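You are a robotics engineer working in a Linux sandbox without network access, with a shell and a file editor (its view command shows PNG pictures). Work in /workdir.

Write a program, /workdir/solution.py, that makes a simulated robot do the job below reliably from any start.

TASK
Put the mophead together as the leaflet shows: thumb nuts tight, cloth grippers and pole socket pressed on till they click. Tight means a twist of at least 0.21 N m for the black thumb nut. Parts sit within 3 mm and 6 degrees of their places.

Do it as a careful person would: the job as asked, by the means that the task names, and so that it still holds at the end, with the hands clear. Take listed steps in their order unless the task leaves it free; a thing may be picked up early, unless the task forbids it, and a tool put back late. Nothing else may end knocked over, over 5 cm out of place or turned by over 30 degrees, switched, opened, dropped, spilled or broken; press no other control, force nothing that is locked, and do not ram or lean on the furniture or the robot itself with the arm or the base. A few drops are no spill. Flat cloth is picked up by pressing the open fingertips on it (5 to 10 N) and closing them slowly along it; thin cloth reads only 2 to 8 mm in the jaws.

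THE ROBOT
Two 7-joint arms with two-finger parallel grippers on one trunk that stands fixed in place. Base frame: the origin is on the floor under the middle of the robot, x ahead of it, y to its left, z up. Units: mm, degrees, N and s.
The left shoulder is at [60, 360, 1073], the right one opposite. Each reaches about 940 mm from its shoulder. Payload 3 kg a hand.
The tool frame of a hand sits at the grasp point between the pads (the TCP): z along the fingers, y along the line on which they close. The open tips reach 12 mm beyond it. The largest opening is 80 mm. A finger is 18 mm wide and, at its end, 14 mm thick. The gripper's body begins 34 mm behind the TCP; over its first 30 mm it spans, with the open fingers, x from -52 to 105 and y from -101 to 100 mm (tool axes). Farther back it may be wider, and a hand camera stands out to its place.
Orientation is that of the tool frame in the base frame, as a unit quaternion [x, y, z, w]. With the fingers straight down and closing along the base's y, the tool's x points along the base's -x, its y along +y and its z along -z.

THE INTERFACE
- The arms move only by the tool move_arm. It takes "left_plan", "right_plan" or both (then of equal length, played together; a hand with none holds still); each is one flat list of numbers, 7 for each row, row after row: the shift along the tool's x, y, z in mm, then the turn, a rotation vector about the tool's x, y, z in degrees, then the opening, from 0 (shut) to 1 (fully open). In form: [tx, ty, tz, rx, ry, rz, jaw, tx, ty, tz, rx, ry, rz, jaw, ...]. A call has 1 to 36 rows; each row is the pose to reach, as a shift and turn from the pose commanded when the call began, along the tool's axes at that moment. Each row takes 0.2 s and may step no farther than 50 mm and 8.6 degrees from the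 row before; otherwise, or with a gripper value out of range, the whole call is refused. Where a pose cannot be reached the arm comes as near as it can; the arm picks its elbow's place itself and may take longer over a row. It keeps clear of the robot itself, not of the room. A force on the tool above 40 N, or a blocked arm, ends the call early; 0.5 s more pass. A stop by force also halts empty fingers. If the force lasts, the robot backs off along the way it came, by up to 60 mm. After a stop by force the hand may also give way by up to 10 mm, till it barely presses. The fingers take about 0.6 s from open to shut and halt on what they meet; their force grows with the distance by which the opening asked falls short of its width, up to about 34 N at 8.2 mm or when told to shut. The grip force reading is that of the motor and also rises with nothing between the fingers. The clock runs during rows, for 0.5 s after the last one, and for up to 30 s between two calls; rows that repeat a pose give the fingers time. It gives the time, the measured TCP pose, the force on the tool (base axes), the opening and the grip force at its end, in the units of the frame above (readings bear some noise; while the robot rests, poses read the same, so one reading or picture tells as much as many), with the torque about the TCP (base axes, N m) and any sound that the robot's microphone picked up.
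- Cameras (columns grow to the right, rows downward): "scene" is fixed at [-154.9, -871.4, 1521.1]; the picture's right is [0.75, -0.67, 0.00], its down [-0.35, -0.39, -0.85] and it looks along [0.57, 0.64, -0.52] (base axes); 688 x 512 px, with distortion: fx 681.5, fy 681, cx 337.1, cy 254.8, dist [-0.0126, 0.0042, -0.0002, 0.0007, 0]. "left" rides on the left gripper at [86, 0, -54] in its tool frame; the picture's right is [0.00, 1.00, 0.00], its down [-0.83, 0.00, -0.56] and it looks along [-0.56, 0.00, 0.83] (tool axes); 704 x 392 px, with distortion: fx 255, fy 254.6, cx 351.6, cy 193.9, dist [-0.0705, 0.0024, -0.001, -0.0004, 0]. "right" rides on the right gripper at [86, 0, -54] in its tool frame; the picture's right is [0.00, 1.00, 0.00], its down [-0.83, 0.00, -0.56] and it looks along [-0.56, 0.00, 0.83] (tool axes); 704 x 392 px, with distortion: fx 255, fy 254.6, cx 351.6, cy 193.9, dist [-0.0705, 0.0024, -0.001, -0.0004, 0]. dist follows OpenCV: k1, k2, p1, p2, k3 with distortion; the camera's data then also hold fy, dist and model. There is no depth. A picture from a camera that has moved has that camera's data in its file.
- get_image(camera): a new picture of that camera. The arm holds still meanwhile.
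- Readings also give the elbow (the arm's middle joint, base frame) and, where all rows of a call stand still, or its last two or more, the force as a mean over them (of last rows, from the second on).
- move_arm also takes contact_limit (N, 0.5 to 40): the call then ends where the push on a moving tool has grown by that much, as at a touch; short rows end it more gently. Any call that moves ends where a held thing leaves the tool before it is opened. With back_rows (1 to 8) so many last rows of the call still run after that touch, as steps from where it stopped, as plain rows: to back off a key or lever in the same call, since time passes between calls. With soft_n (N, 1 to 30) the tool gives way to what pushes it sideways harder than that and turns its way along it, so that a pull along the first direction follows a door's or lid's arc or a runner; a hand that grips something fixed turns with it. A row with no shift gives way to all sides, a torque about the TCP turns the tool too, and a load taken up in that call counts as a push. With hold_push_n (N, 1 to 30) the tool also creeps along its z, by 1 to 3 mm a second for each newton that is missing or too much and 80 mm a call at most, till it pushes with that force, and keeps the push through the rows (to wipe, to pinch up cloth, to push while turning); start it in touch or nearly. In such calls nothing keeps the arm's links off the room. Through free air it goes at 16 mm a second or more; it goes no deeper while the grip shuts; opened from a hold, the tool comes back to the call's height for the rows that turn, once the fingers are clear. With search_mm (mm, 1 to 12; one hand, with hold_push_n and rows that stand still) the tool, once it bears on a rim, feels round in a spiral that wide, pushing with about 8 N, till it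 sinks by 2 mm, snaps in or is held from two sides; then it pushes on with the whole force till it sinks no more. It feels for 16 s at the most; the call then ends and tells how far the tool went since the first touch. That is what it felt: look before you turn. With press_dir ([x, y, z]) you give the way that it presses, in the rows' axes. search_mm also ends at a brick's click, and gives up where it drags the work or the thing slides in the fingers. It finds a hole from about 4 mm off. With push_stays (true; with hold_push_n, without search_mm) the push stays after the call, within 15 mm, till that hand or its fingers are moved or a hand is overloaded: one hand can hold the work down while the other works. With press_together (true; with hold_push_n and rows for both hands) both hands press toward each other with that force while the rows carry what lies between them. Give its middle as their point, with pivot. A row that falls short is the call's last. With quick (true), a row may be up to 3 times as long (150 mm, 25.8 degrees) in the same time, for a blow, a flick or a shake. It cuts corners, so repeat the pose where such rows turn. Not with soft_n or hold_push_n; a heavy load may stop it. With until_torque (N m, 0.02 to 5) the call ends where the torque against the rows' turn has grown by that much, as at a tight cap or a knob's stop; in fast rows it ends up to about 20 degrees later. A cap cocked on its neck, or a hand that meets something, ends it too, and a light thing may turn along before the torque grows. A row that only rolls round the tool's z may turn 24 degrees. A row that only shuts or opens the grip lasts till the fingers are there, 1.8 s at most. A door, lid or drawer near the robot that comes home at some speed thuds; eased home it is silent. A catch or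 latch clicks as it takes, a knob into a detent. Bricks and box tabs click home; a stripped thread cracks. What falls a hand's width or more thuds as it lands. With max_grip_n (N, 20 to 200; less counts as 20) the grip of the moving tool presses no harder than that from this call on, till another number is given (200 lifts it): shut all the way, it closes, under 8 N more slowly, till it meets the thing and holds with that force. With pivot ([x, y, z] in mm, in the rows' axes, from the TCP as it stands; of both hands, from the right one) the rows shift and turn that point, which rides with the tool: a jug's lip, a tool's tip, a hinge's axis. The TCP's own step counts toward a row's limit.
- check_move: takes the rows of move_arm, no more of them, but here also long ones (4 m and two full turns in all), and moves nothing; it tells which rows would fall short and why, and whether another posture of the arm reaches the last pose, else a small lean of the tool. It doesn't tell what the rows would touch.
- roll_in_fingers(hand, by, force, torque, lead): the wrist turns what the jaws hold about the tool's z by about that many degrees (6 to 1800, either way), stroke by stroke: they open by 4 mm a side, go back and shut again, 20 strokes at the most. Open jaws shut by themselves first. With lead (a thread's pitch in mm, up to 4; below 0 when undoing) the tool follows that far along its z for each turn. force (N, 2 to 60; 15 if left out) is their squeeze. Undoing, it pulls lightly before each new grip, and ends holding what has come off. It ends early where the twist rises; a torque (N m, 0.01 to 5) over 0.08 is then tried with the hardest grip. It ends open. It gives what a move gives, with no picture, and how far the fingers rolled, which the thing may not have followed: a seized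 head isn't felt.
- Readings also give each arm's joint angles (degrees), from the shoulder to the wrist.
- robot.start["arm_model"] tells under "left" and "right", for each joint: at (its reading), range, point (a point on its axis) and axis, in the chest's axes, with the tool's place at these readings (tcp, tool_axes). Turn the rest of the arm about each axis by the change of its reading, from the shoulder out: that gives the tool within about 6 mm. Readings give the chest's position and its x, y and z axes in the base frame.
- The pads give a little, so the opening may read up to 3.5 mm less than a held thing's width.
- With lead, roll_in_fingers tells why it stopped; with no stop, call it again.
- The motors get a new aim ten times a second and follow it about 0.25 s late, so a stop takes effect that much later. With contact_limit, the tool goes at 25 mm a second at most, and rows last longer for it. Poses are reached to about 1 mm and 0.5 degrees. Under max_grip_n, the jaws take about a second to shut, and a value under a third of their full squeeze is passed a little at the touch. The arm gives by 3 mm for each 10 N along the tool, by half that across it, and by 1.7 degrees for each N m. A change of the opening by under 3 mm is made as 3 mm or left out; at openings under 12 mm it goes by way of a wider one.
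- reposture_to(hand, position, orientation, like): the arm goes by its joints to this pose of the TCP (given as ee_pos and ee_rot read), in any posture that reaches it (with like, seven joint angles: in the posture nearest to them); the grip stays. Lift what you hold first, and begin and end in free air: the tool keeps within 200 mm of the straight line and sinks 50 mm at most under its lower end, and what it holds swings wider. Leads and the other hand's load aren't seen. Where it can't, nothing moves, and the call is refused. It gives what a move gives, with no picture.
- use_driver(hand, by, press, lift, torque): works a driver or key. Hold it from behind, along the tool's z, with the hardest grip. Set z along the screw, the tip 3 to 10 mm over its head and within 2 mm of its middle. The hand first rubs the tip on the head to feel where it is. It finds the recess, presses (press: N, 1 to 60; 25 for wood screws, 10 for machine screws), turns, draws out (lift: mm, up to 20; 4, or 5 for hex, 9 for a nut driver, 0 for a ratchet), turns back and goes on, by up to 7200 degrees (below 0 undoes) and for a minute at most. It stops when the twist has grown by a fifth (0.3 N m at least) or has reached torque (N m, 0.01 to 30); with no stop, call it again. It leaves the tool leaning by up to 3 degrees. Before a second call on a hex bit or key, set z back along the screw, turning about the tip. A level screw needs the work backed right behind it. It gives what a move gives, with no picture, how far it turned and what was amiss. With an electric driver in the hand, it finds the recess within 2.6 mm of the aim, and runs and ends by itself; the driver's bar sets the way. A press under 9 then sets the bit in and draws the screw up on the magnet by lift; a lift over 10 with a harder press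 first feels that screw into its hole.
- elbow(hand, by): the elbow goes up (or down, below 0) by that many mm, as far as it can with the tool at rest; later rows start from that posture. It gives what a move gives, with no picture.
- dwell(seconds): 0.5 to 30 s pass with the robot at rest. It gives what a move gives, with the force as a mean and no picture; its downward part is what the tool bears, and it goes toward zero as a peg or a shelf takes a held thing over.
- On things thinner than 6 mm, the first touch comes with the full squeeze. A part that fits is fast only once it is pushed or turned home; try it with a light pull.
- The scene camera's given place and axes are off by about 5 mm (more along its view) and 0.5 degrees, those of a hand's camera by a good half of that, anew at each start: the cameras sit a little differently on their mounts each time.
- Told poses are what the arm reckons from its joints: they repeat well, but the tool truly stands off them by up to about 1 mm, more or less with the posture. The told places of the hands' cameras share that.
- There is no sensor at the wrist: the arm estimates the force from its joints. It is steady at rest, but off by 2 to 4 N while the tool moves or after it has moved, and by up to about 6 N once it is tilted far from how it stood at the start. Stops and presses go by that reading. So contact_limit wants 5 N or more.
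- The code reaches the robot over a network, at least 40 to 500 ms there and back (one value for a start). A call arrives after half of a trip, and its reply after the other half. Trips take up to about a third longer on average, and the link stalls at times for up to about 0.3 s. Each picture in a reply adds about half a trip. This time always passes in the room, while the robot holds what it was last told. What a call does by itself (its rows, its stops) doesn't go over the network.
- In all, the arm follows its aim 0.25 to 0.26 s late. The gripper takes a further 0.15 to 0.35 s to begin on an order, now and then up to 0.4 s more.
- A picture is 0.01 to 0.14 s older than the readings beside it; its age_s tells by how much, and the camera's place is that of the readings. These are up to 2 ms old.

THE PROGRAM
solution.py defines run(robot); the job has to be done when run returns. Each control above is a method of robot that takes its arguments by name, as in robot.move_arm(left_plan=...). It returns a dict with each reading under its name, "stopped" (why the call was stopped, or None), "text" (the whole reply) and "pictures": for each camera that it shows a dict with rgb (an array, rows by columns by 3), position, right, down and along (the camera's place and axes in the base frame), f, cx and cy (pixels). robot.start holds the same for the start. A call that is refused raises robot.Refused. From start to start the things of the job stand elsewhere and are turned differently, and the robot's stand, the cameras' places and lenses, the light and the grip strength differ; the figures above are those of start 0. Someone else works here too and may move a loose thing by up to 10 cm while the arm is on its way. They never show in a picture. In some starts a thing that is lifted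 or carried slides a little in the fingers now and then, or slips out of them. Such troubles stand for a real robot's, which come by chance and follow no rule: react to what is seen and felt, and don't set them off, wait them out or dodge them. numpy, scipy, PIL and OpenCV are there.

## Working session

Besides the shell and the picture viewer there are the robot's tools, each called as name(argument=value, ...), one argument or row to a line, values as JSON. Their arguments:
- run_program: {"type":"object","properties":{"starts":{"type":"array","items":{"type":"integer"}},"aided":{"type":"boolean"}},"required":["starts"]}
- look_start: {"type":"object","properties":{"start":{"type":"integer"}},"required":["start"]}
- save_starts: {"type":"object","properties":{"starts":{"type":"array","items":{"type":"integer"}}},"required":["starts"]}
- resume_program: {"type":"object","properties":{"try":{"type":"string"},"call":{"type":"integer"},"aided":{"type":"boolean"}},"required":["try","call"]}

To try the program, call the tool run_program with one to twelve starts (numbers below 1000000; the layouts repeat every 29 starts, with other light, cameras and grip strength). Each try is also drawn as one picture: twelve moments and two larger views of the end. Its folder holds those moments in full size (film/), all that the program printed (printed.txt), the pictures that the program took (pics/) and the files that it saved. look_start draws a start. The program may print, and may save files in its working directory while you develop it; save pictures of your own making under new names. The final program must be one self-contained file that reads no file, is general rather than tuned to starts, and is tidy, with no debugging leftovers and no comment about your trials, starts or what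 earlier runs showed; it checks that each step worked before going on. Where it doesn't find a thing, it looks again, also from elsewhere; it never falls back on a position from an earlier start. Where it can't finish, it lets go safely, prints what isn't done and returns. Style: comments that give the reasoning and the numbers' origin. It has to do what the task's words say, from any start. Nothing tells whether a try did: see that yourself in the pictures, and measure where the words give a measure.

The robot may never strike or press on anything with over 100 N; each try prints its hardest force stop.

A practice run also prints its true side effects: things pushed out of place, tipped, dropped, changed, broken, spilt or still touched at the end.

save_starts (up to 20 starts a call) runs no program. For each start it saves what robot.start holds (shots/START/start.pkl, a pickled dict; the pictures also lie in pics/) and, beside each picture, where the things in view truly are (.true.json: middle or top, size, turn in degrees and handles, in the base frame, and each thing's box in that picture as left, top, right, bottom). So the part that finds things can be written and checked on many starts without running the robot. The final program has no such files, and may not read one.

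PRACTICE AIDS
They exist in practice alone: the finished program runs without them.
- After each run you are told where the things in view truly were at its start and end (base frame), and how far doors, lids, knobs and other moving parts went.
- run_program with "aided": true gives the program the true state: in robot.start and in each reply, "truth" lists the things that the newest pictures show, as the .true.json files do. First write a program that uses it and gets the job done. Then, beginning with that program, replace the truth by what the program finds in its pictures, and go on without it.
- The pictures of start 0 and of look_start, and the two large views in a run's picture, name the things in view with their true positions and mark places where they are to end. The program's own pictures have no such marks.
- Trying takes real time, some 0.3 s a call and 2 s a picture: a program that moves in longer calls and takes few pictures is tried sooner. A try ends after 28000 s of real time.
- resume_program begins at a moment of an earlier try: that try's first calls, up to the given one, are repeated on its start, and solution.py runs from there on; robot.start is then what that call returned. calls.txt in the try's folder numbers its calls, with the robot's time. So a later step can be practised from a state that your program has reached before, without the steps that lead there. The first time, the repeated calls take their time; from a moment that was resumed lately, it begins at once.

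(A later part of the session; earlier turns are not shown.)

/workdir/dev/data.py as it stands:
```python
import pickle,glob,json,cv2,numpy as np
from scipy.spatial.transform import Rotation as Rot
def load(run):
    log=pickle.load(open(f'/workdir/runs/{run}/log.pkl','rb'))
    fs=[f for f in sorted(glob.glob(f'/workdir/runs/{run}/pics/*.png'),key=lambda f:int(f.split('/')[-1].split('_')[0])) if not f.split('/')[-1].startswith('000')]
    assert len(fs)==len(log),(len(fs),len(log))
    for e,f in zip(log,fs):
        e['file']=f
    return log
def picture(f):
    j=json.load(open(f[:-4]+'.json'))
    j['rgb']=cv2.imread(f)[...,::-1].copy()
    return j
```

```bash
cd /workdir && cat src/d_motion.py dev/harness.py
```

```text
# ---------------------------------------------------------------------------
# Moving. A stance is a hand's place as five numbers: x, y, z, yaw and pitch. At pitch 0 the fingers
# point down and the camera looks along the yaw; at pitch -90 the hand lies level with its camera on top.
# The yaw counts on past 180 degrees, so that a move never winds the wrist into its stop.
# ---------------------------------------------------------------------------

class Trouble(Exception):
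    """Something did not go as planned; a new look and a new try may mend it."""


def tool_at(stance):
    return pose(stance[:3], spin(UP * stance[3]) @ spin((0, -stance[4], 0)) @ np.diag([-1, 1, -1]))


def stance_of(tool, near_yaw):
    yaw = near_yaw + wrap(heading(tool[:3, 1]) - 90 - near_yaw)
    ahead, _, up = spin(UP * -yaw) @ tool[:3, 2]
    return np.array([*tool[:3, 3], yaw, np.degrees(np.arctan2(ahead, -up))])


def stance_for(at, grip, near_yaw):
    """The stance that gives a part the pose at, when grip is its pose in the tool's axes."""
    stance = stance_of(at @ np.linalg.inv(grip), near_yaw)
    stance[:3] += at[:3, 3] - place(tool_at(stance), grip[:3, 3])
    return stance


def raised(stance, by):
    return stance + (0, 0, by, 0, 0)


def eye_stance(eye, pitch):
    """The stance that puts the hand's camera at a point, looking straight ahead and down."""
    return np.array([*(eye - tool_at([0, 0, 0, 0, pitch])[:3, :3] @ (86, 0, -54)), 0, pitch])


class Arm:
    """One arm, with its camera and what it holds."""

    REACH = 785  # level distance from the shoulder with the hand pointing down; check_move allows about 798
    WIND = 150  # the last joint turns 164 degrees to either side of its middle

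    def __init__(self, robot, name):
        self.robot, self.name, self.side = robot, name, SIDE[name]
        self.shoulder = np.array([60.0, 360 * self.side])
        self.park = np.array([400, 520 * self.side, 1040, 0, 0], float)
        self.reading = robot.start
        self.camera = Camera(robot.start["pictures"][name], self.tool)
        self.opening = 80.0
        self.load = None  # the part in the jaws, with its pose in the tool's axes
        self.aim = self.tool  # the pose last commanded, from which the rows of the next call count
        self.stance = stance_of(self.aim, self.easy_yaw(self.aim[:3, 3]))

    @property
    def tool(self):
        return pose(self.reading[self.name + "_ee_pos"],
                    Rotation.from_quat(self.reading[self.name + "_ee_rot"]).as_matrix())

    @property
    def width(self):
        return self.reading[self.name + "_width"]

    @property
    def clicked(self):
        return any(line.startswith("heard") and ("snap" in line or "click" in line)
                   for line in self.reading["text"].splitlines())

    def easy_yaw(self, position):
        """The yaw at which the last joint stands in the middle of its range."""
        return heading(position[:2] - self.shoulder) - 45 * self.side

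    def strain(self, stance):
        """0 for an easy stance, 1 at the end of the arm's reach or of the wrist's turn."""
        return max((gap(stance, self.shoulder) - 550) / (self.REACH - 550),
                   abs(stance[3] - self.easy_yaw(stance)) / self.WIND)

    def rows(self, stances):
        steps = [np.linalg.inv(self.aim) @ tool_at(stance) for stance in stances]
        return {self.name + "_plan": [float(number) for step in steps
                                      for number in (*step[:3, 3], *spin_of(step[:3, :3]), self.opening / 80)]}

    def still_rows(self, count):
        return {self.name + "_plan": [0, 0, 0, 0, 0, 0, float(self.opening / 80)] * count}

    def reaches(self, stances):
        """Asks the robot whether the hand can go through these stances, from where it is."""
        path = [self.stance]
        for stance in stances:
            path += list(np.linspace(path[-1], stance, int(np.abs(stance - path[-1])[3:].max() / 60) + 2)[1:])
        try:
            return "fall short" not in self.robot.check_move(**self.rows(path[1:]))["text"]
        except self.robot.Refused:
            return False

    def take_stock(self):
        """After a stop or a push, the pose commanded is about the one measured."""
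        self.aim = self.tool
        self.stance = stance_of(self.aim, self.stance[3])

    def move(self, to, step=45, turn=7, **options):
        """Moves in a straight line, by rows of step mm and turn degrees. Tells whether the hand was stopped."""
        askew = np.linalg.norm(spin_of(tool_at(self.stance)[:3, :3].T @ self.aim[:3, :3]))
        count = max(np.linalg.norm((to - self.stance)[:3]) / step,
                    np.linalg.norm((to - self.stance)[3:]) / max(turn - askew, 1), 1)
        path = np.linspace(self.stance, to, int(np.ceil(count)) + 1)[1:]
        for part in np.array_split(path, (len(path) - 1) // 24 + 1):  # a call's turn stays under 180 degrees
            self.reading = self.robot.move_arm(**self.rows([*part, part[-1]]), **options)
            self.stance, self.aim = part[-1], tool_at(part[-1])
            if self.reading["stopped"]:
                self.take_stock()
                return True
        return False

    def miss(self, stance):
        return stance - stance_of(self.tool, stance[3])

    def go(self, to, **options):
        """A move through free air, which has to arrive."""
        for _ in range(3):
            if self.move(to, **options):
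                raise Trouble(f"the {self.name} hand was stopped: {self.reading['stopped']}")
            if np.abs(self.miss(to)).max() < 3:  # poses are reached to about 1 mm
                return
            self.take_stock()
        raise Trouble(f"the {self.name} hand does not reach {to[:3].round()}")

    def settle(self, to):
        """Takes out the last millimetre that friction in the joints leaves."""
        for _ in range(3):
            if np.abs(self.miss(to)).max() > 0.3:
                self.move(self.stance + self.miss(to), step=10)

    def lower(self, by):
        """Goes straight down and stops at a touch (the force reading is off by up to 4 N in a move)."""
        return self.move(raised(self.stance, -by), step=4, contact_limit=7)

    def press(self, force, rows=3, **options):
        """Presses straight down, whichever way the hand points."""
        down = [float(number) for number in -self.aim[2, :3]]
        self.reading = self.robot.move_arm(**self.still_rows(rows), hold_push_n=force, press_dir=down, **options)
        self.take_stock()

    def grip(self, opening):
        self.opening = opening
        self.reading = self.robot.move_arm(**self.still_rows(1))

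    def look(self):
        picture = self.robot.get_image(camera=self.name)["pictures"][self.name]
        return View(picture, self.camera, self.width, self.load)


# ===== development harness =====
import pickle, time, traceback
np.set_printoptions(precision=1, suppress=True, linewidth=220)
LOG = dict(looks=[], fits=[], notes=[])
DEV = dict(calls=0, truth=[], time=0, job=None)
NAMES = {'mop frame': 'frame', 'swivel post': 'post', 'keeper plate': 'plate', 'yellow marker ring': 'ring',
         'pole socket': 'socket', 'black thumb nut': 'nut', 'cloth gripper': 'cloth gripper'}


def fmt(v):
    if isinstance(v, (float, np.floating)): return f"{v:.2f}"
    return str(v)


def note(tag, **kw):
    LOG['notes'].append((DEV['calls'], tag, kw))
    print(f"   [{DEV['calls']} t={DEV['time']:.0f}] {tag}", " ".join(f"{k}={fmt(v)}" for k, v in kw.items()))


def extra(arm):
    return [l[:110] for l in arm.reading['text'].split('\n') if not l.startswith(('time', 'left', 'right', 'chest'))]


class Proxy:
    def __init__(self, robot):
        self._r, self.start, self.Refused = robot, robot.start, robot.Refused

    def __getattr__(self, name):
        f = getattr(self._r, name)

        def call(**kw):
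            DEV['calls'] += 1
            r = f(**kw)
            DEV['time'] = r.get('time', DEV['time'])
            if name == 'get_image': DEV['truth'] = r.get('truth', [])
            heard = [l for l in r['text'].split('\n') if l.startswith('heard')]
            if heard: note('sound', heard=heard)
            if r.get('stopped') and 'as was asked' not in r['stopped'] and 'amount asked' not in r['stopped']:
                note('stopped', why=r['stopped'][:150])
            return r
        return call


def dump(t):
    return None if t is None else (t.kind, t.at.copy())


_look = Arm.look
def look(self):
    v = _look(self)
    sc = DEV['job'].scene
    v.number = len(LOG['looks'])
    v.truth = DEV['truth']
    LOG['looks'].append(dict(call=DEV['calls'], hand=self.name, width=self.width, tool=self.tool, seat=self.camera.seat,
                             error=self.camera.error.copy(), load=dump(self.load), truth=DEV['truth'],
                             things=[dump(t) for t in sc.things()], mounted=[dump(t) for t in sc.mounted],
                             by=[f.name for f in traceback.extract_stack()[-4:-1]]))
    return v
Arm.look = look

_fit = fit
def fit(views, thing, others, play, *a, **kw):
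    before = thing.at.copy()
    share, count = _fit(views, thing, others, play, *a, **kw)
    by = traceback.extract_stack()[-2].name
    if by not in ('find',):
        v = views[-1]
        T = [t for t in v.truth if NAMES.get(t['name']) == thing.kind]
        t = min(T, key=lambda t: gap(t['centre'], thing.middle)) if T else None
        LOG['fits'].append(dict(by=by, look=v.number, kind=thing.kind, before=before, at=thing.at.copy(), share=share,
                                count=count, truth=t, tool=v.tool))
        if VERBOSE and by != 'find_parts':
            err = thing.middle - t['centre'] + UP * 24 * (thing.kind == 'frame') if t else None
            more = {}
            if by == 'follow_load':
                g = np.linalg.inv(v.tool) @ thing.at
                more = dict(grip=g[:3, 3], lean=np.degrees(np.arctan2(g[0, 2], -g[2, 2])), true_tilt=t and t['tilt'])
            note(by, kind=thing.kind, look=v.number, share=share, n=count, moved=thing.middle - before[:3, 3], err=err, **more)
    return share, count

_bore = bore_radius
def bore_radius(view, socket):
    r = _bore(view, socket)
    note('bore', r=r)
    return r

def follow_load(self, arm, view):
    part = arm.load.within(view.tool)
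    T = [t for t in view.truth if NAMES.get(t['name']) == part.kind]
    t = min(T, key=lambda t: np.linalg.norm(t['centre'] - part.middle))
    d = view.tool[:3, :3].T @ (t['centre'] - part.middle)
    note('true_grip', kind=part.kind, look=view.number, grip=arm.load.middle, d=d, tilt=t['tilt'], dyaw=wrap(t['yaw'] - part.yaw, 180) if part.kind in ('post', 'plate') else 0, w=arm.width)
    if np.linalg.norm(d) > 2.2:
        d[1] = 0
        arm.load.at[:3, 3] += d
Job.follow_load = follow_load

def nut_truth(arm):
    arm.look()
    t = min([t for t in DEV['truth'] if t['name'] == 'black thumb nut'], key=lambda t: gap(t['centre'], arm.stance))
    return t['centre'], t['yaw']

VERBOSE = True
def run(robot):
    job = DEV['job'] = Job(Proxy(robot))
    t0 = time.process_time()
    try:
        job.run()
    except Exception:
        traceback.print_exc(file=__import__('sys').stdout)
    print('END calls', DEV['calls'], 'time', DEV['time'], 'cpu', round(time.process_time() - t0), 'looks', len(LOG['looks']))
    pickle.dump(LOG, open('log.pkl', 'wb'))
```

```bash
cd /workdir && cat src/e_job.py
```

```text
# ---------------------------------------------------------------------------
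# The bench as the robot knows it
# ---------------------------------------------------------------------------

class Room:
    """All that a hand has to keep clear of."""

    def __init__(self, things, clutter):
        self.things = things
        self.points = np.concatenate([clutter, *[thing.wire() for thing in things]])

    def clearance(self, stance, opening, load=None):
        tool = tool_at(stance)
        moving = [Thing("hand", tool, PALM + CAMERA_BODY + WRIST + fingers(round(opening)))]
        moving += [load.within(tool)] if load else []
        corners = np.concatenate([thing.corners() for thing in moving])
        low, high = corners.min(axis=0) - 30, corners.max(axis=0) + 30
        near = self.points[np.all((self.points > low) & (self.points < high), axis=1)]
        corners = corners[corners[:, 2] < 1010]  # nothing stands higher than the leaflet
        return min(*[thing.distance(near).min(initial=30) for thing in moving],
                   *[thing.distance(corners).min(initial=30) for thing in self.things])


class Scene:
    """The frame with what is mounted on it, the loose parts, and everything else."""

    def __init__(self):
        self.frame = self.leaflet = self.outline = None
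        self.mounted, self.loose, self.rests = [], [], []
        self.clutter = np.zeros((0, 3))

    def things(self, without=None):
        return [thing for thing in (self.frame, *self.loose, *self.rests, self.leaflet)
                if thing is not None and thing is not without]

    def room(self, without=None):
        return Room(self.things(without), self.clutter)

    def frame_solids(self):
        return SHAPES["frame"] + [Solid(place(seat.at, solid.points), solid.colour)
                                  for seat in self.mounted for solid in seat.solids]

    def mount(self, seat):
        self.mounted.append(seat)
        self.frame.solids = self.frame_solids()


# ---------------------------------------------------------------------------
# The job
# ---------------------------------------------------------------------------

# For each kind: its width between the jaws; how far over its middle the TCP takes it, so that the tips stay
# 2 mm off what lies under them; how far over its seat it first meets the frame; how far over its seat it
# comes to rest before it is pressed or screwed home.
Handling = collections.namedtuple("Handling", "width above entry rest")
HANDLING = {"cloth gripper": Handling(29, 12, 7, 3), "post": Handling(18, 20, 14, 0),
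            "plate": Handling(42, 9.5, 42, 0), "nut": Handling(28, 8, 11, 6),
            "ring": Handling(30, 8, 34, 0), "socket": Handling(28, 3, 21, 11)}
CLICKS = ("cloth gripper", "socket")

# The leaflet's steps in their order; each seat is a part at its place in the frame's axes.
SEATS = [*[Thing("cloth gripper", pose((*hole, 16))) for hole in HOLES],
         Thing("post", pose((0, 0, 43))), Thing("plate", pose((0, 0, 33))),
         *[Thing("nut", pose((*stud, 43))) for stud in STUDS],
         Thing("ring", pose((0, 0, 43))), Thing("socket", pose((0, 0, 85)))]

# Where the cameras go to see all of the bench, and with which pitch.
SURVEY = [("left", (400, 220, 1060), -34), ("right", (400, -180, 1060), -34), ("left", (560, 430, 1060), -22),
          ("left", (590, 200, 1070), -18), ("right", (590, -180, 1070), -18)]
HOVER = 72  # over a grasp: the camera sees the part in front of the fingers and its neighbours around it


def turned(at, angle):
    return at @ pose(rotation=spin(UP * angle))


class Job:
    def __init__(self, robot):
        self.robot = robot
        self.arms = {name: Arm(robot, name) for name in HANDS}
        self.scene = Scene()
        self.calibrated = set()
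        self.ribs_known = False

    # ----- getting about -----

    def travel(self, arm, to):
        """Goes from free air to free air by the lowest way that keeps 15 mm off everything."""
        if self.scene.leaflet is None:  # the first looks are taken from over all that stands on the bench
            return arm.go(to)
        room = self.scene.room()

        def clearance(stance):
            return room.clearance(stance, max(arm.opening, arm.width), arm.load)

        start = arm.stance
        enough = min(15, clearance(start) - 1, clearance(to) - 1)
        count = int(max(gap(start, to), 2 * np.abs(to - start)[3:].max()) / 20) + 2
        for height in np.arange(min(start[2], to[2]), 1100, 20):
            first, second = (raised(stance, max(height - stance[2], 0)) for stance in (start, to))
            if all(clearance(stance) >= enough for stance in np.linspace(first, second, count)):
                break
        for stance in (first, second, to):
            if np.abs(stance - arm.stance).max() > 0.01:
                arm.go(stance)

    def make_room_for(self, arm):
        other = self.arms[OTHER[arm.name]]
        self.travel(other, other.park)

    def withdraw(self, arm):
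        """Straight up, out of the work."""
        arm.go(raised(arm.stance, max(50, 830 - arm.stance[2])))

    # ----- looking -----

    def survey(self):
        """Looks all over the bench and learns anew where everything is."""
        scene, views = self.scene, []
        for name, eye, pitch in SURVEY:
            arm = self.arms[name]
            self.travel(arm, eye_stance(eye, pitch))
            views.append(arm.look())
        self.find_frame(views)
        scene.leaflet, _ = find_leaflet(views, scene.frame, [scene.frame])
        for arm in self.arms.values():
            if arm.name not in self.calibrated:
                views += self.calibrate(arm)
        scene.leaflet, _ = find_leaflet(views, scene.frame, [scene.frame])
        self.find_parts(views[:len(SURVEY)])
        scene.clutter, scene.outline = find_clutter(views, scene.things(scene.leaflet), scene.leaflet)

    def find_frame(self, views):
        scene = self.scene
        solids = scene.frame_solids()
        score, frame = max((hit for view in views for hit in find(view, "frame", [], solids=solids)),
                           key=lambda hit: hit[0], default=(0, None))
        if score < 0.45:
            raise Trouble("the frame is not to be seen")
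        # The frame is alike from both ends; keep its ends named as they were.
        frame.at = turned(frame.at, 180 * (abs(wrap(frame.yaw - (scene.frame.yaw if scene.frame else 90))) > 90))
        scene.frame = frame

    def calibrate(self, arm):
        """Four looks at the frame, from two heights and three sides, tell how the camera sits on the hand."""
        frame = self.scene.frame
        self.make_room_for(arm)
        views = []
        for ahead, height, yaw, pitch in ((0, 885, 0, -20), (10, 865, 45, 0), (10, 865, -45, 0), (20, 845, 0, 0)):
            self.travel(arm, np.array([frame.middle[0] + ahead, frame.middle[1], height, yaw, pitch]))
            views.append(arm.look())
        share, _ = fit(views, frame, [], level_play(frame, 10, 5), search=20, calibrate=True)
        if share < 0.75:
            arm.camera.error = np.eye(4)
            raise Trouble(f"the {arm.name} camera's looks at the frame do not agree")
        self.calibrated.add(arm.name)
        return views

    def find_parts(self, views):
        """Finds the parts that are neither mounted nor held; the large ones first, as they may hide small ones."""
        scene = self.scene
        scene.loose = []
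        placed = [thing.kind for thing in scene.mounted + [arm.load for arm in self.arms.values() if arm.load]]
        for kind in ("post", "plate", "socket", "cloth gripper", "ring", "nut"):
            wanted = [seat.kind for seat in SEATS].count(kind) - placed.count(kind)
            if not wanted:
                continue
            others = scene.things()
            hits = sorted((hit for view in views for hit in find(view, kind, others)), key=lambda hit: -hit[0])
            for score, part in hits:
                if wanted and score > 0.7 and all(thing.distance(part.middle) > 5 for thing in scene.loose):
                    fit(views, part, others, level_play(part, 4, 4))
                    scene.loose.append(part)
                    wanted -= 1
                    if kind == "plate" and part.middle[2] > BENCH + 10:
                        scene.rests = [Thing("rest", shifted(part.at, -16 * UP))]
        self.ribs_known = False

    def locate(self, arm, part, within):
        """Looks at a loose part from near by, where it ought to lie within so many mm."""
        view = arm.look()
        search = within * view.lens[0, 0] / np.linalg.norm(part.middle - view.eye)
        share, count = fit([view], part, self.scene.things(part), level_play(part, within, within), search=search)
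        if share < 0.55 or count < 25:
            raise Trouble(f"the {part.kind} is not where it was seen")
        return view

    def follow_frame(self, arm, view):
        frame = self.scene.frame
        seen = Thing("frame", frame.at, frame.solids)
        others = self.scene.things(frame) + ([arm.load.within(view.tool)] if arm.load else [])
        share, count = fit([view], seen, others, level_play(frame, 5, 2), search=15)
        if share < 0.55 or count < 60:
            raise Trouble("the frame is not where it was seen")
        frame.at = seen.at

    def follow_load(self, arm, view):
        """Finds the held part anew between the jaws, where it can slide and turn only along the pads."""
        part = arm.load.within(view.tool)
        share, count = fit([view], part, self.scene.things(), [2, 0, 2, 0, 4, 0], view.tool[:3, :3], search=8)
        if share < 0.5 or count < 15:
            raise Trouble(f"the {part.kind} does not sit in the jaws as it did")
        arm.load = part.within(np.linalg.inv(view.tool))

    # ----- planning -----

    def merit(self, room, arm, stance, opening):
        """How good a stance is: room for the hand counts most. None if it will not do."""
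        strain = arm.strain(stance) if stance[4] > -60 else (stance[3] + 120) / 80
        clearance = room.clearance(stance, opening) if strain <= 1 else 0
        return min(clearance, 15) - 6 * strain ** 2 if clearance > 2 else None

    def grasps(self, arm, part, offset=0):
        """The stances at which an arm can take a part, the best first, each with its merit."""
        handling, room = HANDLING[part.kind], self.scene.room(part)
        turns = [180] if offset else (0, 180) if part.lying or part.kind == "plate" else range(0, 360, 15)
        position = part.middle + UP * handling.above + part.axis * offset
        easy = arm.easy_yaw(position)
        stances = [np.array([*position, easy + wrap(part.yaw + turn - easy), 0]) for turn in turns]
        rated = [(self.merit(room, arm, stance, handling.width + 14), stance) for stance in stances]
        return sorted([item for item in rated if item[0] is not None], key=lambda item: -item[0])

    def seatings(self, arm, seat, grip):
        """The stances at which an arm can bring a part that it holds so into a seat, as for grasps."""
        goal, room = self.scene.frame.at @ seat.at, self.scene.room()
        turns = (0, 180) if seat.kind in ("post", "plate") else range(0, 360, 15)
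        near = -90 if seat.kind == "socket" else arm.easy_yaw(goal[:3, 3])
        stances = [stance_for(turned(goal, turn), grip, near) for turn in turns]
        if seat.kind == "socket":
            stances = [stance for stance in stances if -125 < stance[3] < -55 and arm.name == "right"]
        rated = [(self.merit(room, arm, raised(stance, 6), HANDLING[seat.kind].width + 8), stance)
                 for stance in stances]
        return sorted([item for item in rated if item[0] is not None], key=lambda item: -item[0])

    def plan(self, parts, seat):
        """The best arm, part and grasp for a seat; None if no arm can both take a part and bring it there."""
        plans = []
        for part, arm in itertools.product(parts, self.arms.values()):
            for merit, grasp in self.grasps(arm, part, 22 * (part.kind == "socket"))[:1]:
                grip = np.linalg.inv(tool_at(grasp)) @ part.at
                for seat_merit, stance in self.seatings(arm, seat, grip)[:1]:
                    plans.append((merit + seat_merit - gap(grasp, stance) / 40, arm, part, grasp))
        return max(plans, key=lambda plan: plan[0])[1:] if plans else None

    # ----- handling -----

    def approach(self, arm, part, grasp):
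        """Brings the open jaws round a part, looking at it on the way down. Gives the last view."""
        grip = np.linalg.inv(tool_at(grasp)) @ part.at
        self.make_room_for(arm)
        arm.opening = HANDLING[part.kind].width + 14
        self.travel(arm, raised(grasp, HOVER))
        self.locate(arm, part, 10)
        grasp = stance_for(part.at, grip, grasp[3])
        arm.go(raised(grasp, 30))
        if arm.move(raised(grasp, 1), step=5, contact_limit=8):
            raise Trouble(f"the hand met something on its way down to the {part.kind}")
        arm.settle(grasp)
        return arm.look()

    def take(self, arm, part):
        arm.grip(0)
        if not -4.5 < arm.width - HANDLING[part.kind].width < 2:  # the pads give by up to 3.5 mm
            raise Trouble(f"the jaws closed to {arm.width} mm on the {part.kind}")
        self.scene.loose.remove(part)
        arm.load = part.within(np.linalg.inv(arm.tool))
        arm.load.at[1, 3] = 0  # the jaws have centred it
        self.follow_load(arm, arm.look())
        arm.go(raised(arm.stance, HOVER - 10))

    def let_go(self, arm):
        arm.grip(HANDLING[arm.load.kind].width + 8)
        arm.load = None

    def set_down(self, arm, seat=None):
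        """Puts the held part on the nearest free spot; with a seat, on one from which it can be brought there."""
        scene, kind, room = self.scene, arm.load.kind, self.scene.room()
        spots = level_grid(WORKSPACE, 30, BENCH).reshape(-1, 3)
        for spot in sorted(spots[inset(scene.outline, spots) > 60], key=lambda spot: gap(spot, arm.stance)):
            if np.linalg.norm(room.points[:, :2] - spot[:2], axis=1).min() < 50 or scene.leaflet.distance(spot) < 50:
                continue
            for turn in (0, 45, -45, 90, -90, 135, -135):
                stance = np.array([*spot, arm.easy_yaw(spot) + turn, 0])
                stance[2] += BENCH - arm.load.within(tool_at(stance)).corners()[:, 2].min()
                part = arm.load.within(tool_at(stance))
                if (arm.strain(stance) < 0.95 and room.clearance(stance, HANDLING[kind].width + 14, arm.load) > 15
                        and (seat is None or self.plan([part], seat))):
                    self.travel(arm, raised(stance, 40))
                    arm.go(raised(stance, 12))
                    arm.lower(16)
                    scene.loose.append(arm.load.within(arm.tool))
                    self.let_go(arm)
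                    return self.withdraw(arm)
        raise Trouble(f"there is no free spot for the {kind}")

    def fetch(self, seat):
        """Picks up a part for a seat and gives the arm that holds it."""
        for _ in range(4):
            parts = [part for part in self.scene.loose if part.kind == seat.kind]
            if not parts:
                raise Trouble(f"no loose {seat.kind} is to be seen")
            plan = self.plan(parts, seat)
            ready = plan is not None
            if not ready:  # lay it elsewhere first
                choices = [(merit, arm, part, grasp) for part in parts for arm in self.arms.values()
                           for merit, grasp in self.grasps(arm, part)]
                if not choices:
                    raise Trouble(f"no hand can get at the {seat.kind}")
                plan = max(choices, key=lambda choice: choice[0])[1:]
            arm, part, grasp = plan
            view = self.approach(arm, part, grasp)
            if seat.kind == "socket" and self.turn_ribs(view, part):
                self.withdraw(arm)
                continue
            self.take(arm, part)
            if ready:
                return arm
            self.set_down(arm, seat)
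        raise Trouble(f"the {seat.kind} could not be taken as it has to be")

    def turn_ribs(self, view, socket):
        """Makes the socket's axis point to its ribbed end, where the bore is wide. True if it had to be turned."""
        ribs_near = bore_radius(view, socket) > 10.3
        if ribs_near == (socket.axis @ (view.eye - socket.middle) > 0):
            return False
        socket.at = socket.at @ pose(rotation=spin((180, 0, 0)))
        return True

    def put(self, arm, seat):
        """Brings the held part into its seat and lets go. Tells whether it clicked."""
        scene, handling = self.scene, HANDLING[seat.kind]
        self.make_room_for(arm)
        for _, stance in self.seatings(arm, seat, arm.load.at):
            way = [raised(stance, handling.entry + 30)]
            if seat.kind == "socket":  # the wrist can only turn level once it points across the bench
                back = way[0] - (*(90 * tool_at(stance)[:3, 2]), 0, 0)
                way = [np.array([stance[0] - 50, stance[1] - 60, 900, -45, -20]), back]
            if arm.reaches([*way, stance]):
                break
        else:
            raise Trouble(f"the {arm.name} hand cannot bring the {seat.kind} to its place")
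        goal = np.linalg.inv(scene.frame.at) @ tool_at(stance) @ arm.load.at
        for stance in way:
            self.travel(arm, stance)

        def over_seat(height):
            return raised(stance_for(scene.frame.at @ goal, arm.load.at, arm.stance[3]), height)

        def height():
            return arm.load.within(arm.tool).middle[2] - BENCH - seat.middle[2]

        for _ in range(3):
            for look in range(4):
                view = arm.look()
                self.follow_load(arm, view)
                if seat.kind != "socket" or not look:
                    self.follow_frame(arm, view)
                if look and np.abs(arm.miss(over_seat(handling.entry + 4))).max() < 0.5:
                    break
                if not look:
                    arm.go(over_seat(height()))
                    arm.go(over_seat(handling.entry + 4))
                arm.settle(over_seat(handling.entry + 4))
            arm.lower(handling.entry + 6)
            note("lowered", height=height(), force=arm.reading[arm.name + "_ft_force"])
            clicked = arm.clicked
            if height() > handling.rest + 2.5:
                arm.press(8, search_mm=3)
                clicked = arm.clicked
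                note("searched", height=height(), text=extra(arm)[:1])
            if seat.kind in CLICKS and not clicked and height() < handling.rest + 2.5:
                arm.press(28, rows=12)
                clicked = arm.clicked
                note("pressed", height=height(), clicked=arm.clicked, force=arm.reading[arm.name + "_ft_force"])
            if clicked or height() < handling.rest + 2.5:
                self.let_go(arm)
                self.withdraw(arm)
                return clicked
            arm.go(raised(arm.stance, handling.entry + 25 - height()))
        raise Trouble(f"the {seat.kind} does not go into its place")

    def touch_down(self, arm, spot, yaw, pitch=0):
        """Sets the shut fingers on a point of the frame, given in its axes."""
        def stance(height):
            return np.array([*(place(self.scene.frame.at, spot) + UP * (12 + height)), yaw, pitch])

        self.make_room_for(arm)
        arm.opening = 0
        self.travel(arm, stance(60))
        self.follow_frame(arm, arm.look())
        arm.go(stance(15))
        arm.settle(stance(15))
        if not arm.lower(20):
            raise Trouble("the fingers found nothing to press on")

    def press_home(self, seat):
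        """Presses a part home from above, where it slid in the jaws before it clicked."""
        arm = min(self.arms.values(), key=lambda arm: gap(arm.shoulder, place(self.scene.frame.at, seat.middle)))
        top = seat.corners()[:, 2].max()
        self.touch_down(arm, (*seat.middle[:2], top), 0)
        arm.press(30, rows=10)
        clicked = arm.clicked
        note("pressed from above", height=arm.tool[2, 3] - 12 - BENCH - top, clicked=clicked)
        arm.go(raised(arm.stance, 30))
        self.withdraw(arm)
        return clicked

    def tighten(self, seat):
        """One hand turns the nut stroke by stroke; the other holds the light frame down by its far end."""
        scene = self.scene
        inward = heading(scene.frame.at[:3, :3] @ -seat.middle)
        arm = self.arms["right" if inward > 0 else "left"]
        helper = self.arms[OTHER[arm.name]]
        self.touch_down(helper, (-124 * np.sign(seat.middle[0]), 0, 14.7), wrap(inward + 180), 8)
        helper.press(15, rows=6, push_stays=True)

        def stance(turn, height=0):
            return np.array([*place(scene.frame.at, seat.middle + UP * (9 + height)), inward + turn, 0])

        arm.opening = 38.5
        self.travel(arm, stance(0, 50))
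        self.follow_frame(arm, arm.look())
        arm.go(stance(0, 22))
        if arm.move(stance(0), step=5, contact_limit=8):
            raise Trouble("the hand met something on its way down to the nut")
        stops = 0
        for call in range(12):
            arm.go(stance(0))
            arm.settle(stance(0))
            arm.reading = self.robot.roll_in_fingers(hand=arm.name, by=360, lead=1, torque=0.35)
            arm.take_stock()
            stops = stops + 1 if "rose to the torque" in arm.reading["text"] else 0
            note("roll", n=call, hand=arm.name, miss=arm.miss(stance(0)), text=extra(arm), nut=nut_truth(arm))
            if stops == 2:
                break
        arm.go(stance(30))
        arm.grip(0)
        arm.move(stance(-30), turn=4)
        note("slip", nut=nut_truth(arm), grip=arm.reading[arm.name + "_grip_force"], moment=arm.reading[arm.name + "_moment"])
        arm.grip(38.5)
        self.withdraw(arm)
        helper.go(raised(helper.stance, 30))
        self.withdraw(helper)
        if stops < 2:
            raise Trouble("the nut does not get tight")
        return arm

    def inspect(self, arm, seat, rest=0):
        """Looks whether a part sits in its seat, or so much over it."""
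        scene = self.scene
        view = arm.look()
        self.follow_frame(arm, view)
        goal = shifted(scene.frame.at @ seat.at, UP * rest)
        part = Thing(seat.kind, goal)
        share, count = fit([view], part, scene.things(), [2, 2, 2, 3, 3, 0], search=6)
        note("inspect", share=share, count=count, off=part.middle - goal[:3, 3], tilt=angle_between(part.axis, UP))
        if share < 0.5 or np.linalg.norm(part.middle - goal[:3, 3]) > 4:
            raise Trouble(f"the {seat.kind} does not sit in its place")

    def mount(self, seat):
        arm = next((arm for arm in self.arms.values() if arm.load), None) or self.fetch(seat)
        clicked = self.put(arm, seat)
        self.inspect(arm, seat, 6 * (seat.kind == "nut"))
        self.scene.mount(seat)
        if seat.kind in CLICKS and not clicked:
            self.press_home(seat)
        if seat.kind == "nut":
            self.tighten(seat)

    def recover(self):
        for arm in self.arms.values():
            if arm.load and arm.width < HANDLING[arm.load.kind].width - 6:
                arm.load = None
            if arm.stance[2] < 900:
                if not arm.load and arm.opening == 0 and arm.width > 5:
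                    arm.grip(min(arm.width + 10, 80))
                self.withdraw(arm)

    def run(self):
        self.survey()
        for seat in SEATS:
            for attempt in range(3):
                try:
                    if seat not in self.scene.mounted:
                        self.mount(seat)
                    break
                except Trouble as trouble:
                    print(f"{seat.kind}: {trouble}")
                    self.recover()
                    self.survey()
            else:
                print("gave up")
                return
        for arm in self.arms.values():
            self.travel(arm, arm.park)
        print("done")


def run(robot):
    Job(robot).run()
```

View /workdir/start0/pics/000_scene.png

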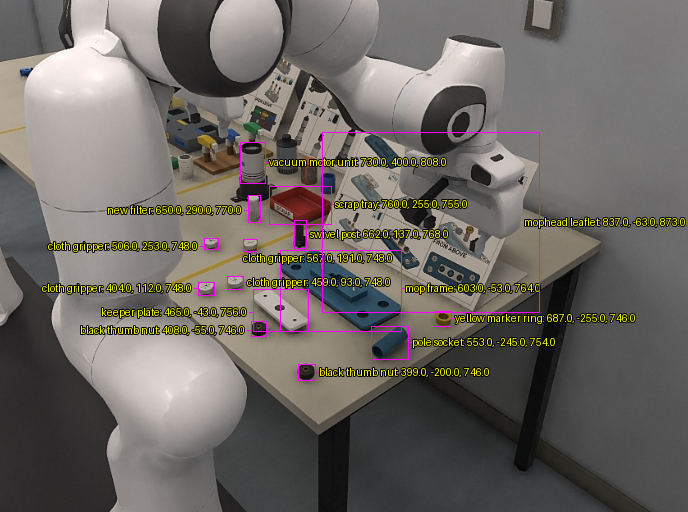

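```bash
cd /workdir && cat dev/r.py dev/show.py dev/t.py dev/truth.py dev/mont.py; ls runs/019_start3 runs/019_start3/pics | head -30; cat runs/019_start3/printed.txt | cut -c1-220 | head -90
```

```text
exec(open('/workdir/dev/t.py').read())
class Cam: pass
def runlog(run):
    run=sorted(glob.glob(f'/workdir/runs/*{run}'))[-1]
    L=pickle.load(open(run+'/log.pkl','rb'))
    fs=[f for f in sorted(glob.glob(run+'/pics/*.png'),key=lambda f:int(f.split('/')[-1].split('_')[0])) if not f.split('/')[-1].startswith('000')]
    fs=fs[len(fs)-len(L['looks']):]
    for e,f in zip(L['looks'],fs): e['file']=f
    L['run']=run
    return L
def getview(L,i):
    e=L['looks'][i];c=Cam();c.seat=e['seat'];c.error=e['error'].copy()
    later=[x for x in L['looks'][i:] if x['hand']==e['hand'] and not np.allclose(x['error'],np.eye(4))]
    if np.allclose(c.error,np.eye(4)) and later: c.error=later[0]['error'].copy()
    load=Thing(*e['load']) if e['load'] else None
    v=View(picture(e['file']),c,e['width'],load)
    sc=Scene();sc.mounted=[Thing(*m) for m in e['mounted']]
    T=[]
    for k,at in e['things']:
        if k=='leaflet': T.append(leaflet_at(at[:3,3],heading(at[:3,0])))
        elif k=='frame': T.append(Thing(k,at.copy(),sc.frame_solids()))
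        else: T.append(Thing(k,at.copy()))
    v.things,v.load,v.e=T,load,e
    v.fits=[f for f in L['fits'] if f['look']==i]
    return v
def fitted(v):
    return [Thing(f['kind'],f['at'],v.things[0].solids if f['kind']=='frame' else None) for f in v.fits if f['by']!='find_parts']
def label(im,s):
    cv2.putText(im,str(s),(3,14),0,.5,(0,255,255),1);return im
exec(open('/workdir/dev/r.py').read())
L=runlog(sys.argv[1]);mode=sys.argv[2]
ims=[]
for i in map(int,sys.argv[3:]):
    v=getview(L,i);T=fitted(v)
    if mode=='hand': im=overlay(v,T,scale=3,crop=(287,225,417,345),hand=True)
    elif mode=='mid': im=overlay(v,T,scale=2,crop=(232,130,472,370))
    else: im=overlay(v,T,scale=1)
    ims.append(label(im,i))
sheet(ims,{'hand':4,'mid':3}.get(mode,2))
import sys,glob,time
sys.path.insert(0,'/workdir/dev')
from data import *
for _f in sorted(glob.glob('/workdir/src/[a-e]_*.py')): exec(compile(open(_f).read(),_f,'exec'))
np.set_printoptions(precision=2,suppress=True,linewidth=200)
NAMES={'mop frame':'frame','swivel post':'post','keeper plate':'plate','yellow marker ring':'ring','pole socket':'socket','black thumb nut':'nut','cloth gripper':'cloth gripper'}
def true_thing(t):
    k=NAMES[t['name']];c=np.array(t['centre'],float);R=spin(UP*t['yaw'])
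    if k=='frame': c[2]=740
    if k=='socket' and t['tilt']>45: R=R@spin([0,90,0])
    return Thing(k,pose(c,R))
def cameras(s):
    d=pickle.load(open(f'/workdir/shots/{s%29}/start.pkl','rb'))
    return {h:Camera(d['pictures'][h],pose(d[h+'_ee_pos'],Rotation.from_quat(d[h+'_ee_rot']).as_matrix())) for h in HANDS}
def dataset(run,s):
    L=load(run);C=cameras(s);T={}
    for e in L:
        e['view']=View(picture(e['file']),C[e['hand']],e['width'])
        for t in e['truth']: T[(t['name'],tuple(t['centre']))]=t
    return L,C,[true_thing(t) for t in T.values() if t['name'] in NAMES],list(T.values())
def show(I):
    l,b=I[...,0],I[...,1]/5
    return np.clip(np.dstack([l+b,l,l-b])*170,0,255).astype(np.uint8)
def overlay(view,things,others=(),scale=3,crop=None,hand=False):
    im=show(view.image)
    im=cv2.resize(im,None,fx=scale,fy=scale,interpolation=cv2.INTER_CUBIC)
    P=[]
    for t in things:
        e=Edges(view,t,[o for o in [*things,*others] if o is not t])
        if not len(e.points): continue
        q,w=e.match(1.5);P.append(e.pixels)
        for p,ww in zip(e.pixels,w): cv2.circle(im,tuple(int(round(x)) for x in (p+.5)*scale-.5),1,(0,255,0) if ww>0 else (0,0,255),-1)
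    if hand:
        eye=place(np.linalg.inv(view.tool),view.eye)
        for so in view.hand.solids:
            for p in view.project(place(view.tool,so.seen_edges(eye,1.)[0])): cv2.circle(im,tuple(int(round(x)) for x in (p+.5)*scale-.5),1,(255,0,255),-1)
    if crop=='auto' and P:
        P=np.concatenate(P);c=((P.min(0)+P.max(0))/2).astype(int);h=60
        c=np.clip(c,h,view.size-h);crop=(c[0]-h,c[1]-h,c[0]+h,c[1]+h)
    if crop is not None and crop!='auto': im=im[crop[1]*scale:crop[3]*scale,crop[0]*scale:crop[2]*scale]
    return np.ascontiguousarray(im[::-1,::-1])
def sheet(ims,cols,out='/workdir/pics/a.png'):
    H=max(i.shape[0] for i in ims);W=max(i.shape[1] for i in ims)
    ims=[cv2.copyMakeBorder(i,0,H-i.shape[0],0,W-i.shape[1],0) for i in ims]
    while len(ims)%cols: ims.append(np.zeros_like(ims[0]))
    cv2.imwrite(out,np.vstack([np.hstack(ims[i:i+cols]) for i in range(0,len(ims),cols)]))
import json,pickle,numpy as np
def truth(s):
    T={}
    for c in ['scene','left','right']:
        for t in json.load(open(f'/workdir/shots/{s}/pics/000_{c}.true.json'))['things']:
            T[(t['name'],tuple(t['centre']))]=t
    return list(T.values())
import cv2,glob,numpy as np,sys
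def mont(files,out,cols=2,gain=1.5,scale=1.0,crop=None,flip=True):
    ims=[]
    for f in files:
        im=cv2.imread(f)
        if crop: im=im[crop[1]:crop[3],crop[0]:crop[2]]
        if flip and 'scene' not in f and 'film' not in f: im=im[::-1,::-1]
        im=cv2.convertScaleAbs(np.ascontiguousarray(im),alpha=gain)
        if scale!=1: im=cv2.resize(im,None,fx=scale,fy=scale,interpolation=cv2.INTER_CUBIC)
        cv2.putText(im,f.split('/')[-1][:-4],(4,14),0,.5,(0,255,255),1)
        ims.append(im)
    H=max(i.shape[0] for i in ims);W=max(i.shape[1] for i in ims)
    ims=[cv2.copyMakeBorder(i,0,H-i.shape[0],0,W-i.shape[1],0) for i in ims]
    while len(ims)%cols: ims.append(np.zeros_like(ims[0]))
    cv2.imwrite(out,np.vstack([np.hstack(ims[i:i+cols]) for i in range(0,len(ims),cols)]))
runs/019_start3:
calls.txt
film
film.png
log.pkl
pics
printed.txt
solution.py

runs/019_start3/pics:
000_left.json
000_left.png
000_right.json
000_right.png
000_scene.json
000_scene.png
002_left.json
002_left.png
004_right.json
004_right.png
007_left.json
007_left.png
009_left.json
009_left.png
011_right.json
011_right.png
015_left.json
015_left.png
017_left.json
017_left.png
   [19 t=27] calibrate kind=frame look=8 share=0.94 n=3206 moved=[-4.7  6.1  0. ] err=[0.5 1.2 0. ]
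   [28 t=43] calibrate kind=frame look=12 share=0.94 n=3186 moved=[-0.4 -1.1  0. ] err=[0.1 0.1 0. ]
   [30 t=58] locate kind=cloth gripper look=13 share=0.97 n=73 moved=[ 0.3 -1.9  0. ] err=[-1.  -0.8  0. ]
   [38 t=66] true_grip kind=cloth gripper look=15 grip=[ 0.   0.  11.6] d=[-0.9 -0.4  0. ] tilt=0 dyaw=0 w=26.00
   [42 t=70] true_grip kind=cloth gripper look=16 grip=[ 0.   0.  11.6] d=[-0.9 -0.8  1.8] tilt=0 dyaw=0 w=26.20
   [42 t=70] follow_frame kind=frame look=16 share=0.91 n=423 moved=[-1.  -0.2  0. ] err=[-0.9 -0.1  0. ]
   [45 t=72] true_grip kind=cloth gripper look=17 grip=[ 0.   0.  11.6] d=[-0.3 -0.4  0.9] tilt=0 dyaw=0 w=28.10
   [45 t=72] follow_frame kind=frame look=17 share=0.85 n=325 moved=[-0.2 -0.3  0. ] err=[-1.  -0.4  0. ]
   [46 t=74] lowered height=2.60 force=[0.1, 0.5, 1.9]
   [47 t=77] sound heard=['heard: snap']
   [47 t=77] pressed height=0.90 clicked=True force=[-7.7, -4.3, 28.2]
   [51 t=81] follow_frame kind=frame look=18 share=0.85 n=592 moved=[0.1 0.6 0. ] err=[-0.9  0.3  0. ]
   [51 t=81] inspect kind=cloth gripper look=18 share=0.99 n=101 moved=[ 0.6 -2.1  2.4] err=[-0.4 -1.9  2.4]
   [51 t=81] inspect share=0.99 count=101 off=[ 0.6 -2.1  2.4] tilt=0.63
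   [53 t=84] locate kind=cloth gripper look=19 share=0.96 n=71 moved=[ 0.7 -1.6  0. ] err=[-0.6 -1.1  0. ]
   [60 t=91] true_grip kind=cloth gripper look=21 grip=[-0.2  0.  11.9] d=[-1.1 -0.9 -0. ] tilt=0 dyaw=0 w=26.20
   [64 t=95] true_grip kind=cloth gripper look=22 grip=[-0.2  0.  11.9] d=[-1.3  0.3 -0.6] tilt=1 dyaw=0 w=26.20
   [64 t=95] follow_frame kind=frame look=22 share=0.89 n=435 moved=[0.4 0.2 0. ] err=[-0.5  0.5  0. ]
   [70 t=100] true_grip kind=cloth gripper look=23 grip=[-0.2  0.  11.9] d=[-1.2  0.4  0.1] tilt=1 dyaw=0 w=28.80
   [70 t=100] follow_frame kind=frame look=23 share=0.88 n=379 moved=[-0.6  0.1  0. ] err=[-1.2  0.5  0. ]
   [71 t=102] lowered height=5.50 force=[-0.1, 0.2, 1.1]
   [72 t=103] sound heard=['heard: snap']
   [72 t=103] stopped why=stopped in row 4 (right hand): the force on the tool passed its limit at 66 N (the readings are from after the stop); the commanded pose is now the me
   [72 t=103] pressed height=-0.80 clicked=True force=[-0.8, -0.7, 1.4]
   [75 t=105] follow_frame kind=frame look=24 share=0.81 n=512 moved=[0.7 0.  0. ] err=[-0.5  0.5  0. ]
   [75 t=105] inspect kind=cloth gripper look=24 share=1.00 n=101 moved=[-1.7 -1.7  2.5] err=[-2.4 -2.2  2.5]
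   [75 t=105] inspect share=1.00 count=101 off=[-1.7 -1.7  2.5] tilt=1.06
   [78 t=112] locate kind=cloth gripper look=25 share=0.96 n=71 moved=[-0.4  1.1  0. ] err=[-0.2  2.   0. ]
   [86 t=120] true_grip kind=cloth gripper look=27 grip=[-0.2  0.  11.7] d=[-1.5 -0.2 -0. ] tilt=0 dyaw=0 w=26.20
   [90 t=123] true_grip kind=cloth gripper look=28 grip=[-0.2  0.  11.7] d=[-1.2 -0.8 -0.2] tilt=0 dyaw=0 w=26.00
   [90 t=123] follow_frame kind=frame look=28 share=0.86 n=698 moved=[1.4 1.  0. ] err=[1.  1.5 0. ]
   [95 t=128] true_grip kind=cloth gripper look=29 grip=[-0.2  0.  11.7] d=[-1.6 -1.  -0.3] tilt=0 dyaw=0 w=28.50
   [95 t=128] follow_frame kind=frame look=29 share=0.81 n=613 moved=[-0.1  0.2  0. ] err=[0.9 1.7 0. ]
   [96 t=129] lowered height=5.90 force=[-2.4, 0.1, 1.4]
   [97 t=135] sound heard=['heard: snap']
   [97 t=135] stopped why=stopped in row 3 (left hand): it sank and bears again, or is held from two sides; the commanded pose is now the measured one
   [97 t=135] searched height=0.20 text=['the left tool went since the first touch: [-4.1, 0.7, -5.6]']
   [100 t=137] follow_frame kind=frame look=30 share=0.82 n=702 moved=[-2. -0.  0.] err=[0.9 0.7 0. ]
   [100 t=137] inspect kind=cloth gripper look=30 share=1.00 n=101 moved=[-1.6  1.9  2.1] err=[-0.5  3.   2.1]
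   [100 t=137] inspect share=1.00 count=101 off=[-1.6  1.9  2.1] tilt=0.74
   [102 t=140] locate kind=cloth gripper look=31 share=0.97 n=70 moved=[0.1 1.8 0. ] err=[0.7 2.2 0. ]
   [108 t=145] true_grip kind=cloth gripper look=33 grip=[ 0.2  0.  11.8] d=[-2.7 -0.6 -0.3] tilt=0 dyaw=0 w=26.20
   [112 t=149] true_grip kind=cloth gripper look=34 grip=[-2.5  0.  11.5] d=[ 0.7 -0.4 -0.3] tilt=0 dyaw=0 w=26.20
   [112 t=149] follow_frame kind=frame look=34 share=0.87 n=366 moved=[0.5 0.6 0. ] err=[1.4 1.3 0. ]
   [117 t=153] true_grip kind=cloth gripper look=35 grip=[-2.5  0.  11.5] d=[ 1.1 -0.9 -0. ] tilt=0 dyaw=0 w=28.80
   [117 t=153] follow_frame kind=frame look=35 share=0.85 n=337 moved=[0.3 0.  0. ] err=[1.7 1.4 0. ]
   [118 t=155] lowered height=1.76 force=[-0.5, -1.1, 1.3]
   [119 t=158] sound heard=['heard: snap']
   [119 t=158] pressed height=0.08 clicked=True force=[-9.8, 5.5, 27.7]
   [123 t=162] follow_frame kind=frame look=36 share=0.77 n=483 moved=[-0.6  0.1  0. ] err=[1.  1.4 0. ]
   [123 t=162] inspect kind=cloth gripper look=36 share=0.99 n=101 moved=[-1.1  2.1  1.9] err=[-1.1  3.   1.9]
   [123 t=162] inspect share=0.99 count=101 off=[-1.1  2.1  1.9] tilt=0.97
   [125 t=164] locate kind=post look=37 share=0.98 n=126 moved=[-0.4  0.   0. ] err=[-0.   1.5  0. ]
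   [133 t=172] true_grip kind=post look=39 grip=[ 0.7  0.  20.3] d=[-0.2 -0.8  0.1] tilt=0 dyaw=-0.52 w=17.90
   [139 t=178] true_grip kind=post look=40 grip=[ 0.7  0.  20.3] d=[-0.6 -0.4 -0.3] tilt=0 dyaw=-0.09 w=17.90
   [139 t=178] follow_frame kind=frame look=40 share=0.87 n=833 moved=[-0.7 -0.1  0. ] err=[0.4 1.3 0. ]
   [145 t=183] true_grip kind=post look=41 grip=[ 0.7  0.  20.3] d=[-0.1 -0.8 -0.2] tilt=0 dyaw=-0.09 w=17.90
   [145 t=183] follow_frame kind=frame look=41 share=0.81 n=869 moved=[0.3 0.1 0. ] err=[0.6 1.4 0. ]
   [149 t=186] true_grip kind=post look=42 grip=[ 0.7  0.  20.3] d=[-0.  -0.4  0.2] tilt=0 dyaw=-0.11 w=17.90
   [149 t=186] follow_frame kind=frame look=42 share=0.80 n=869 moved=[ 0. -0.  0.] err=[0.6 1.4 0. ]
   [150 t=188] lowered height=-0.10 force=[-1.1, -0.6, 0.2]
   [153 t=191] follow_frame kind=frame look=43 share=0.88 n=867 moved=[ 0.  -0.1  0. ] err=[0.6 1.3 0. ]
   [153 t=191] inspect kind=post look=43 share=0.70 n=94 moved=[0.5 0.4 0.4] err=[1.2 0.7 0.4]
   [153 t=191] inspect share=0.70 count=94 off=[0.5 0.4 0.4] tilt=1.80
plate: no hand can get at the plate
plate: no loose plate is to be seen
plate: no loose plate is to be seen
gave up
END calls 184 time 240.2 cpu 40 looks 59
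```

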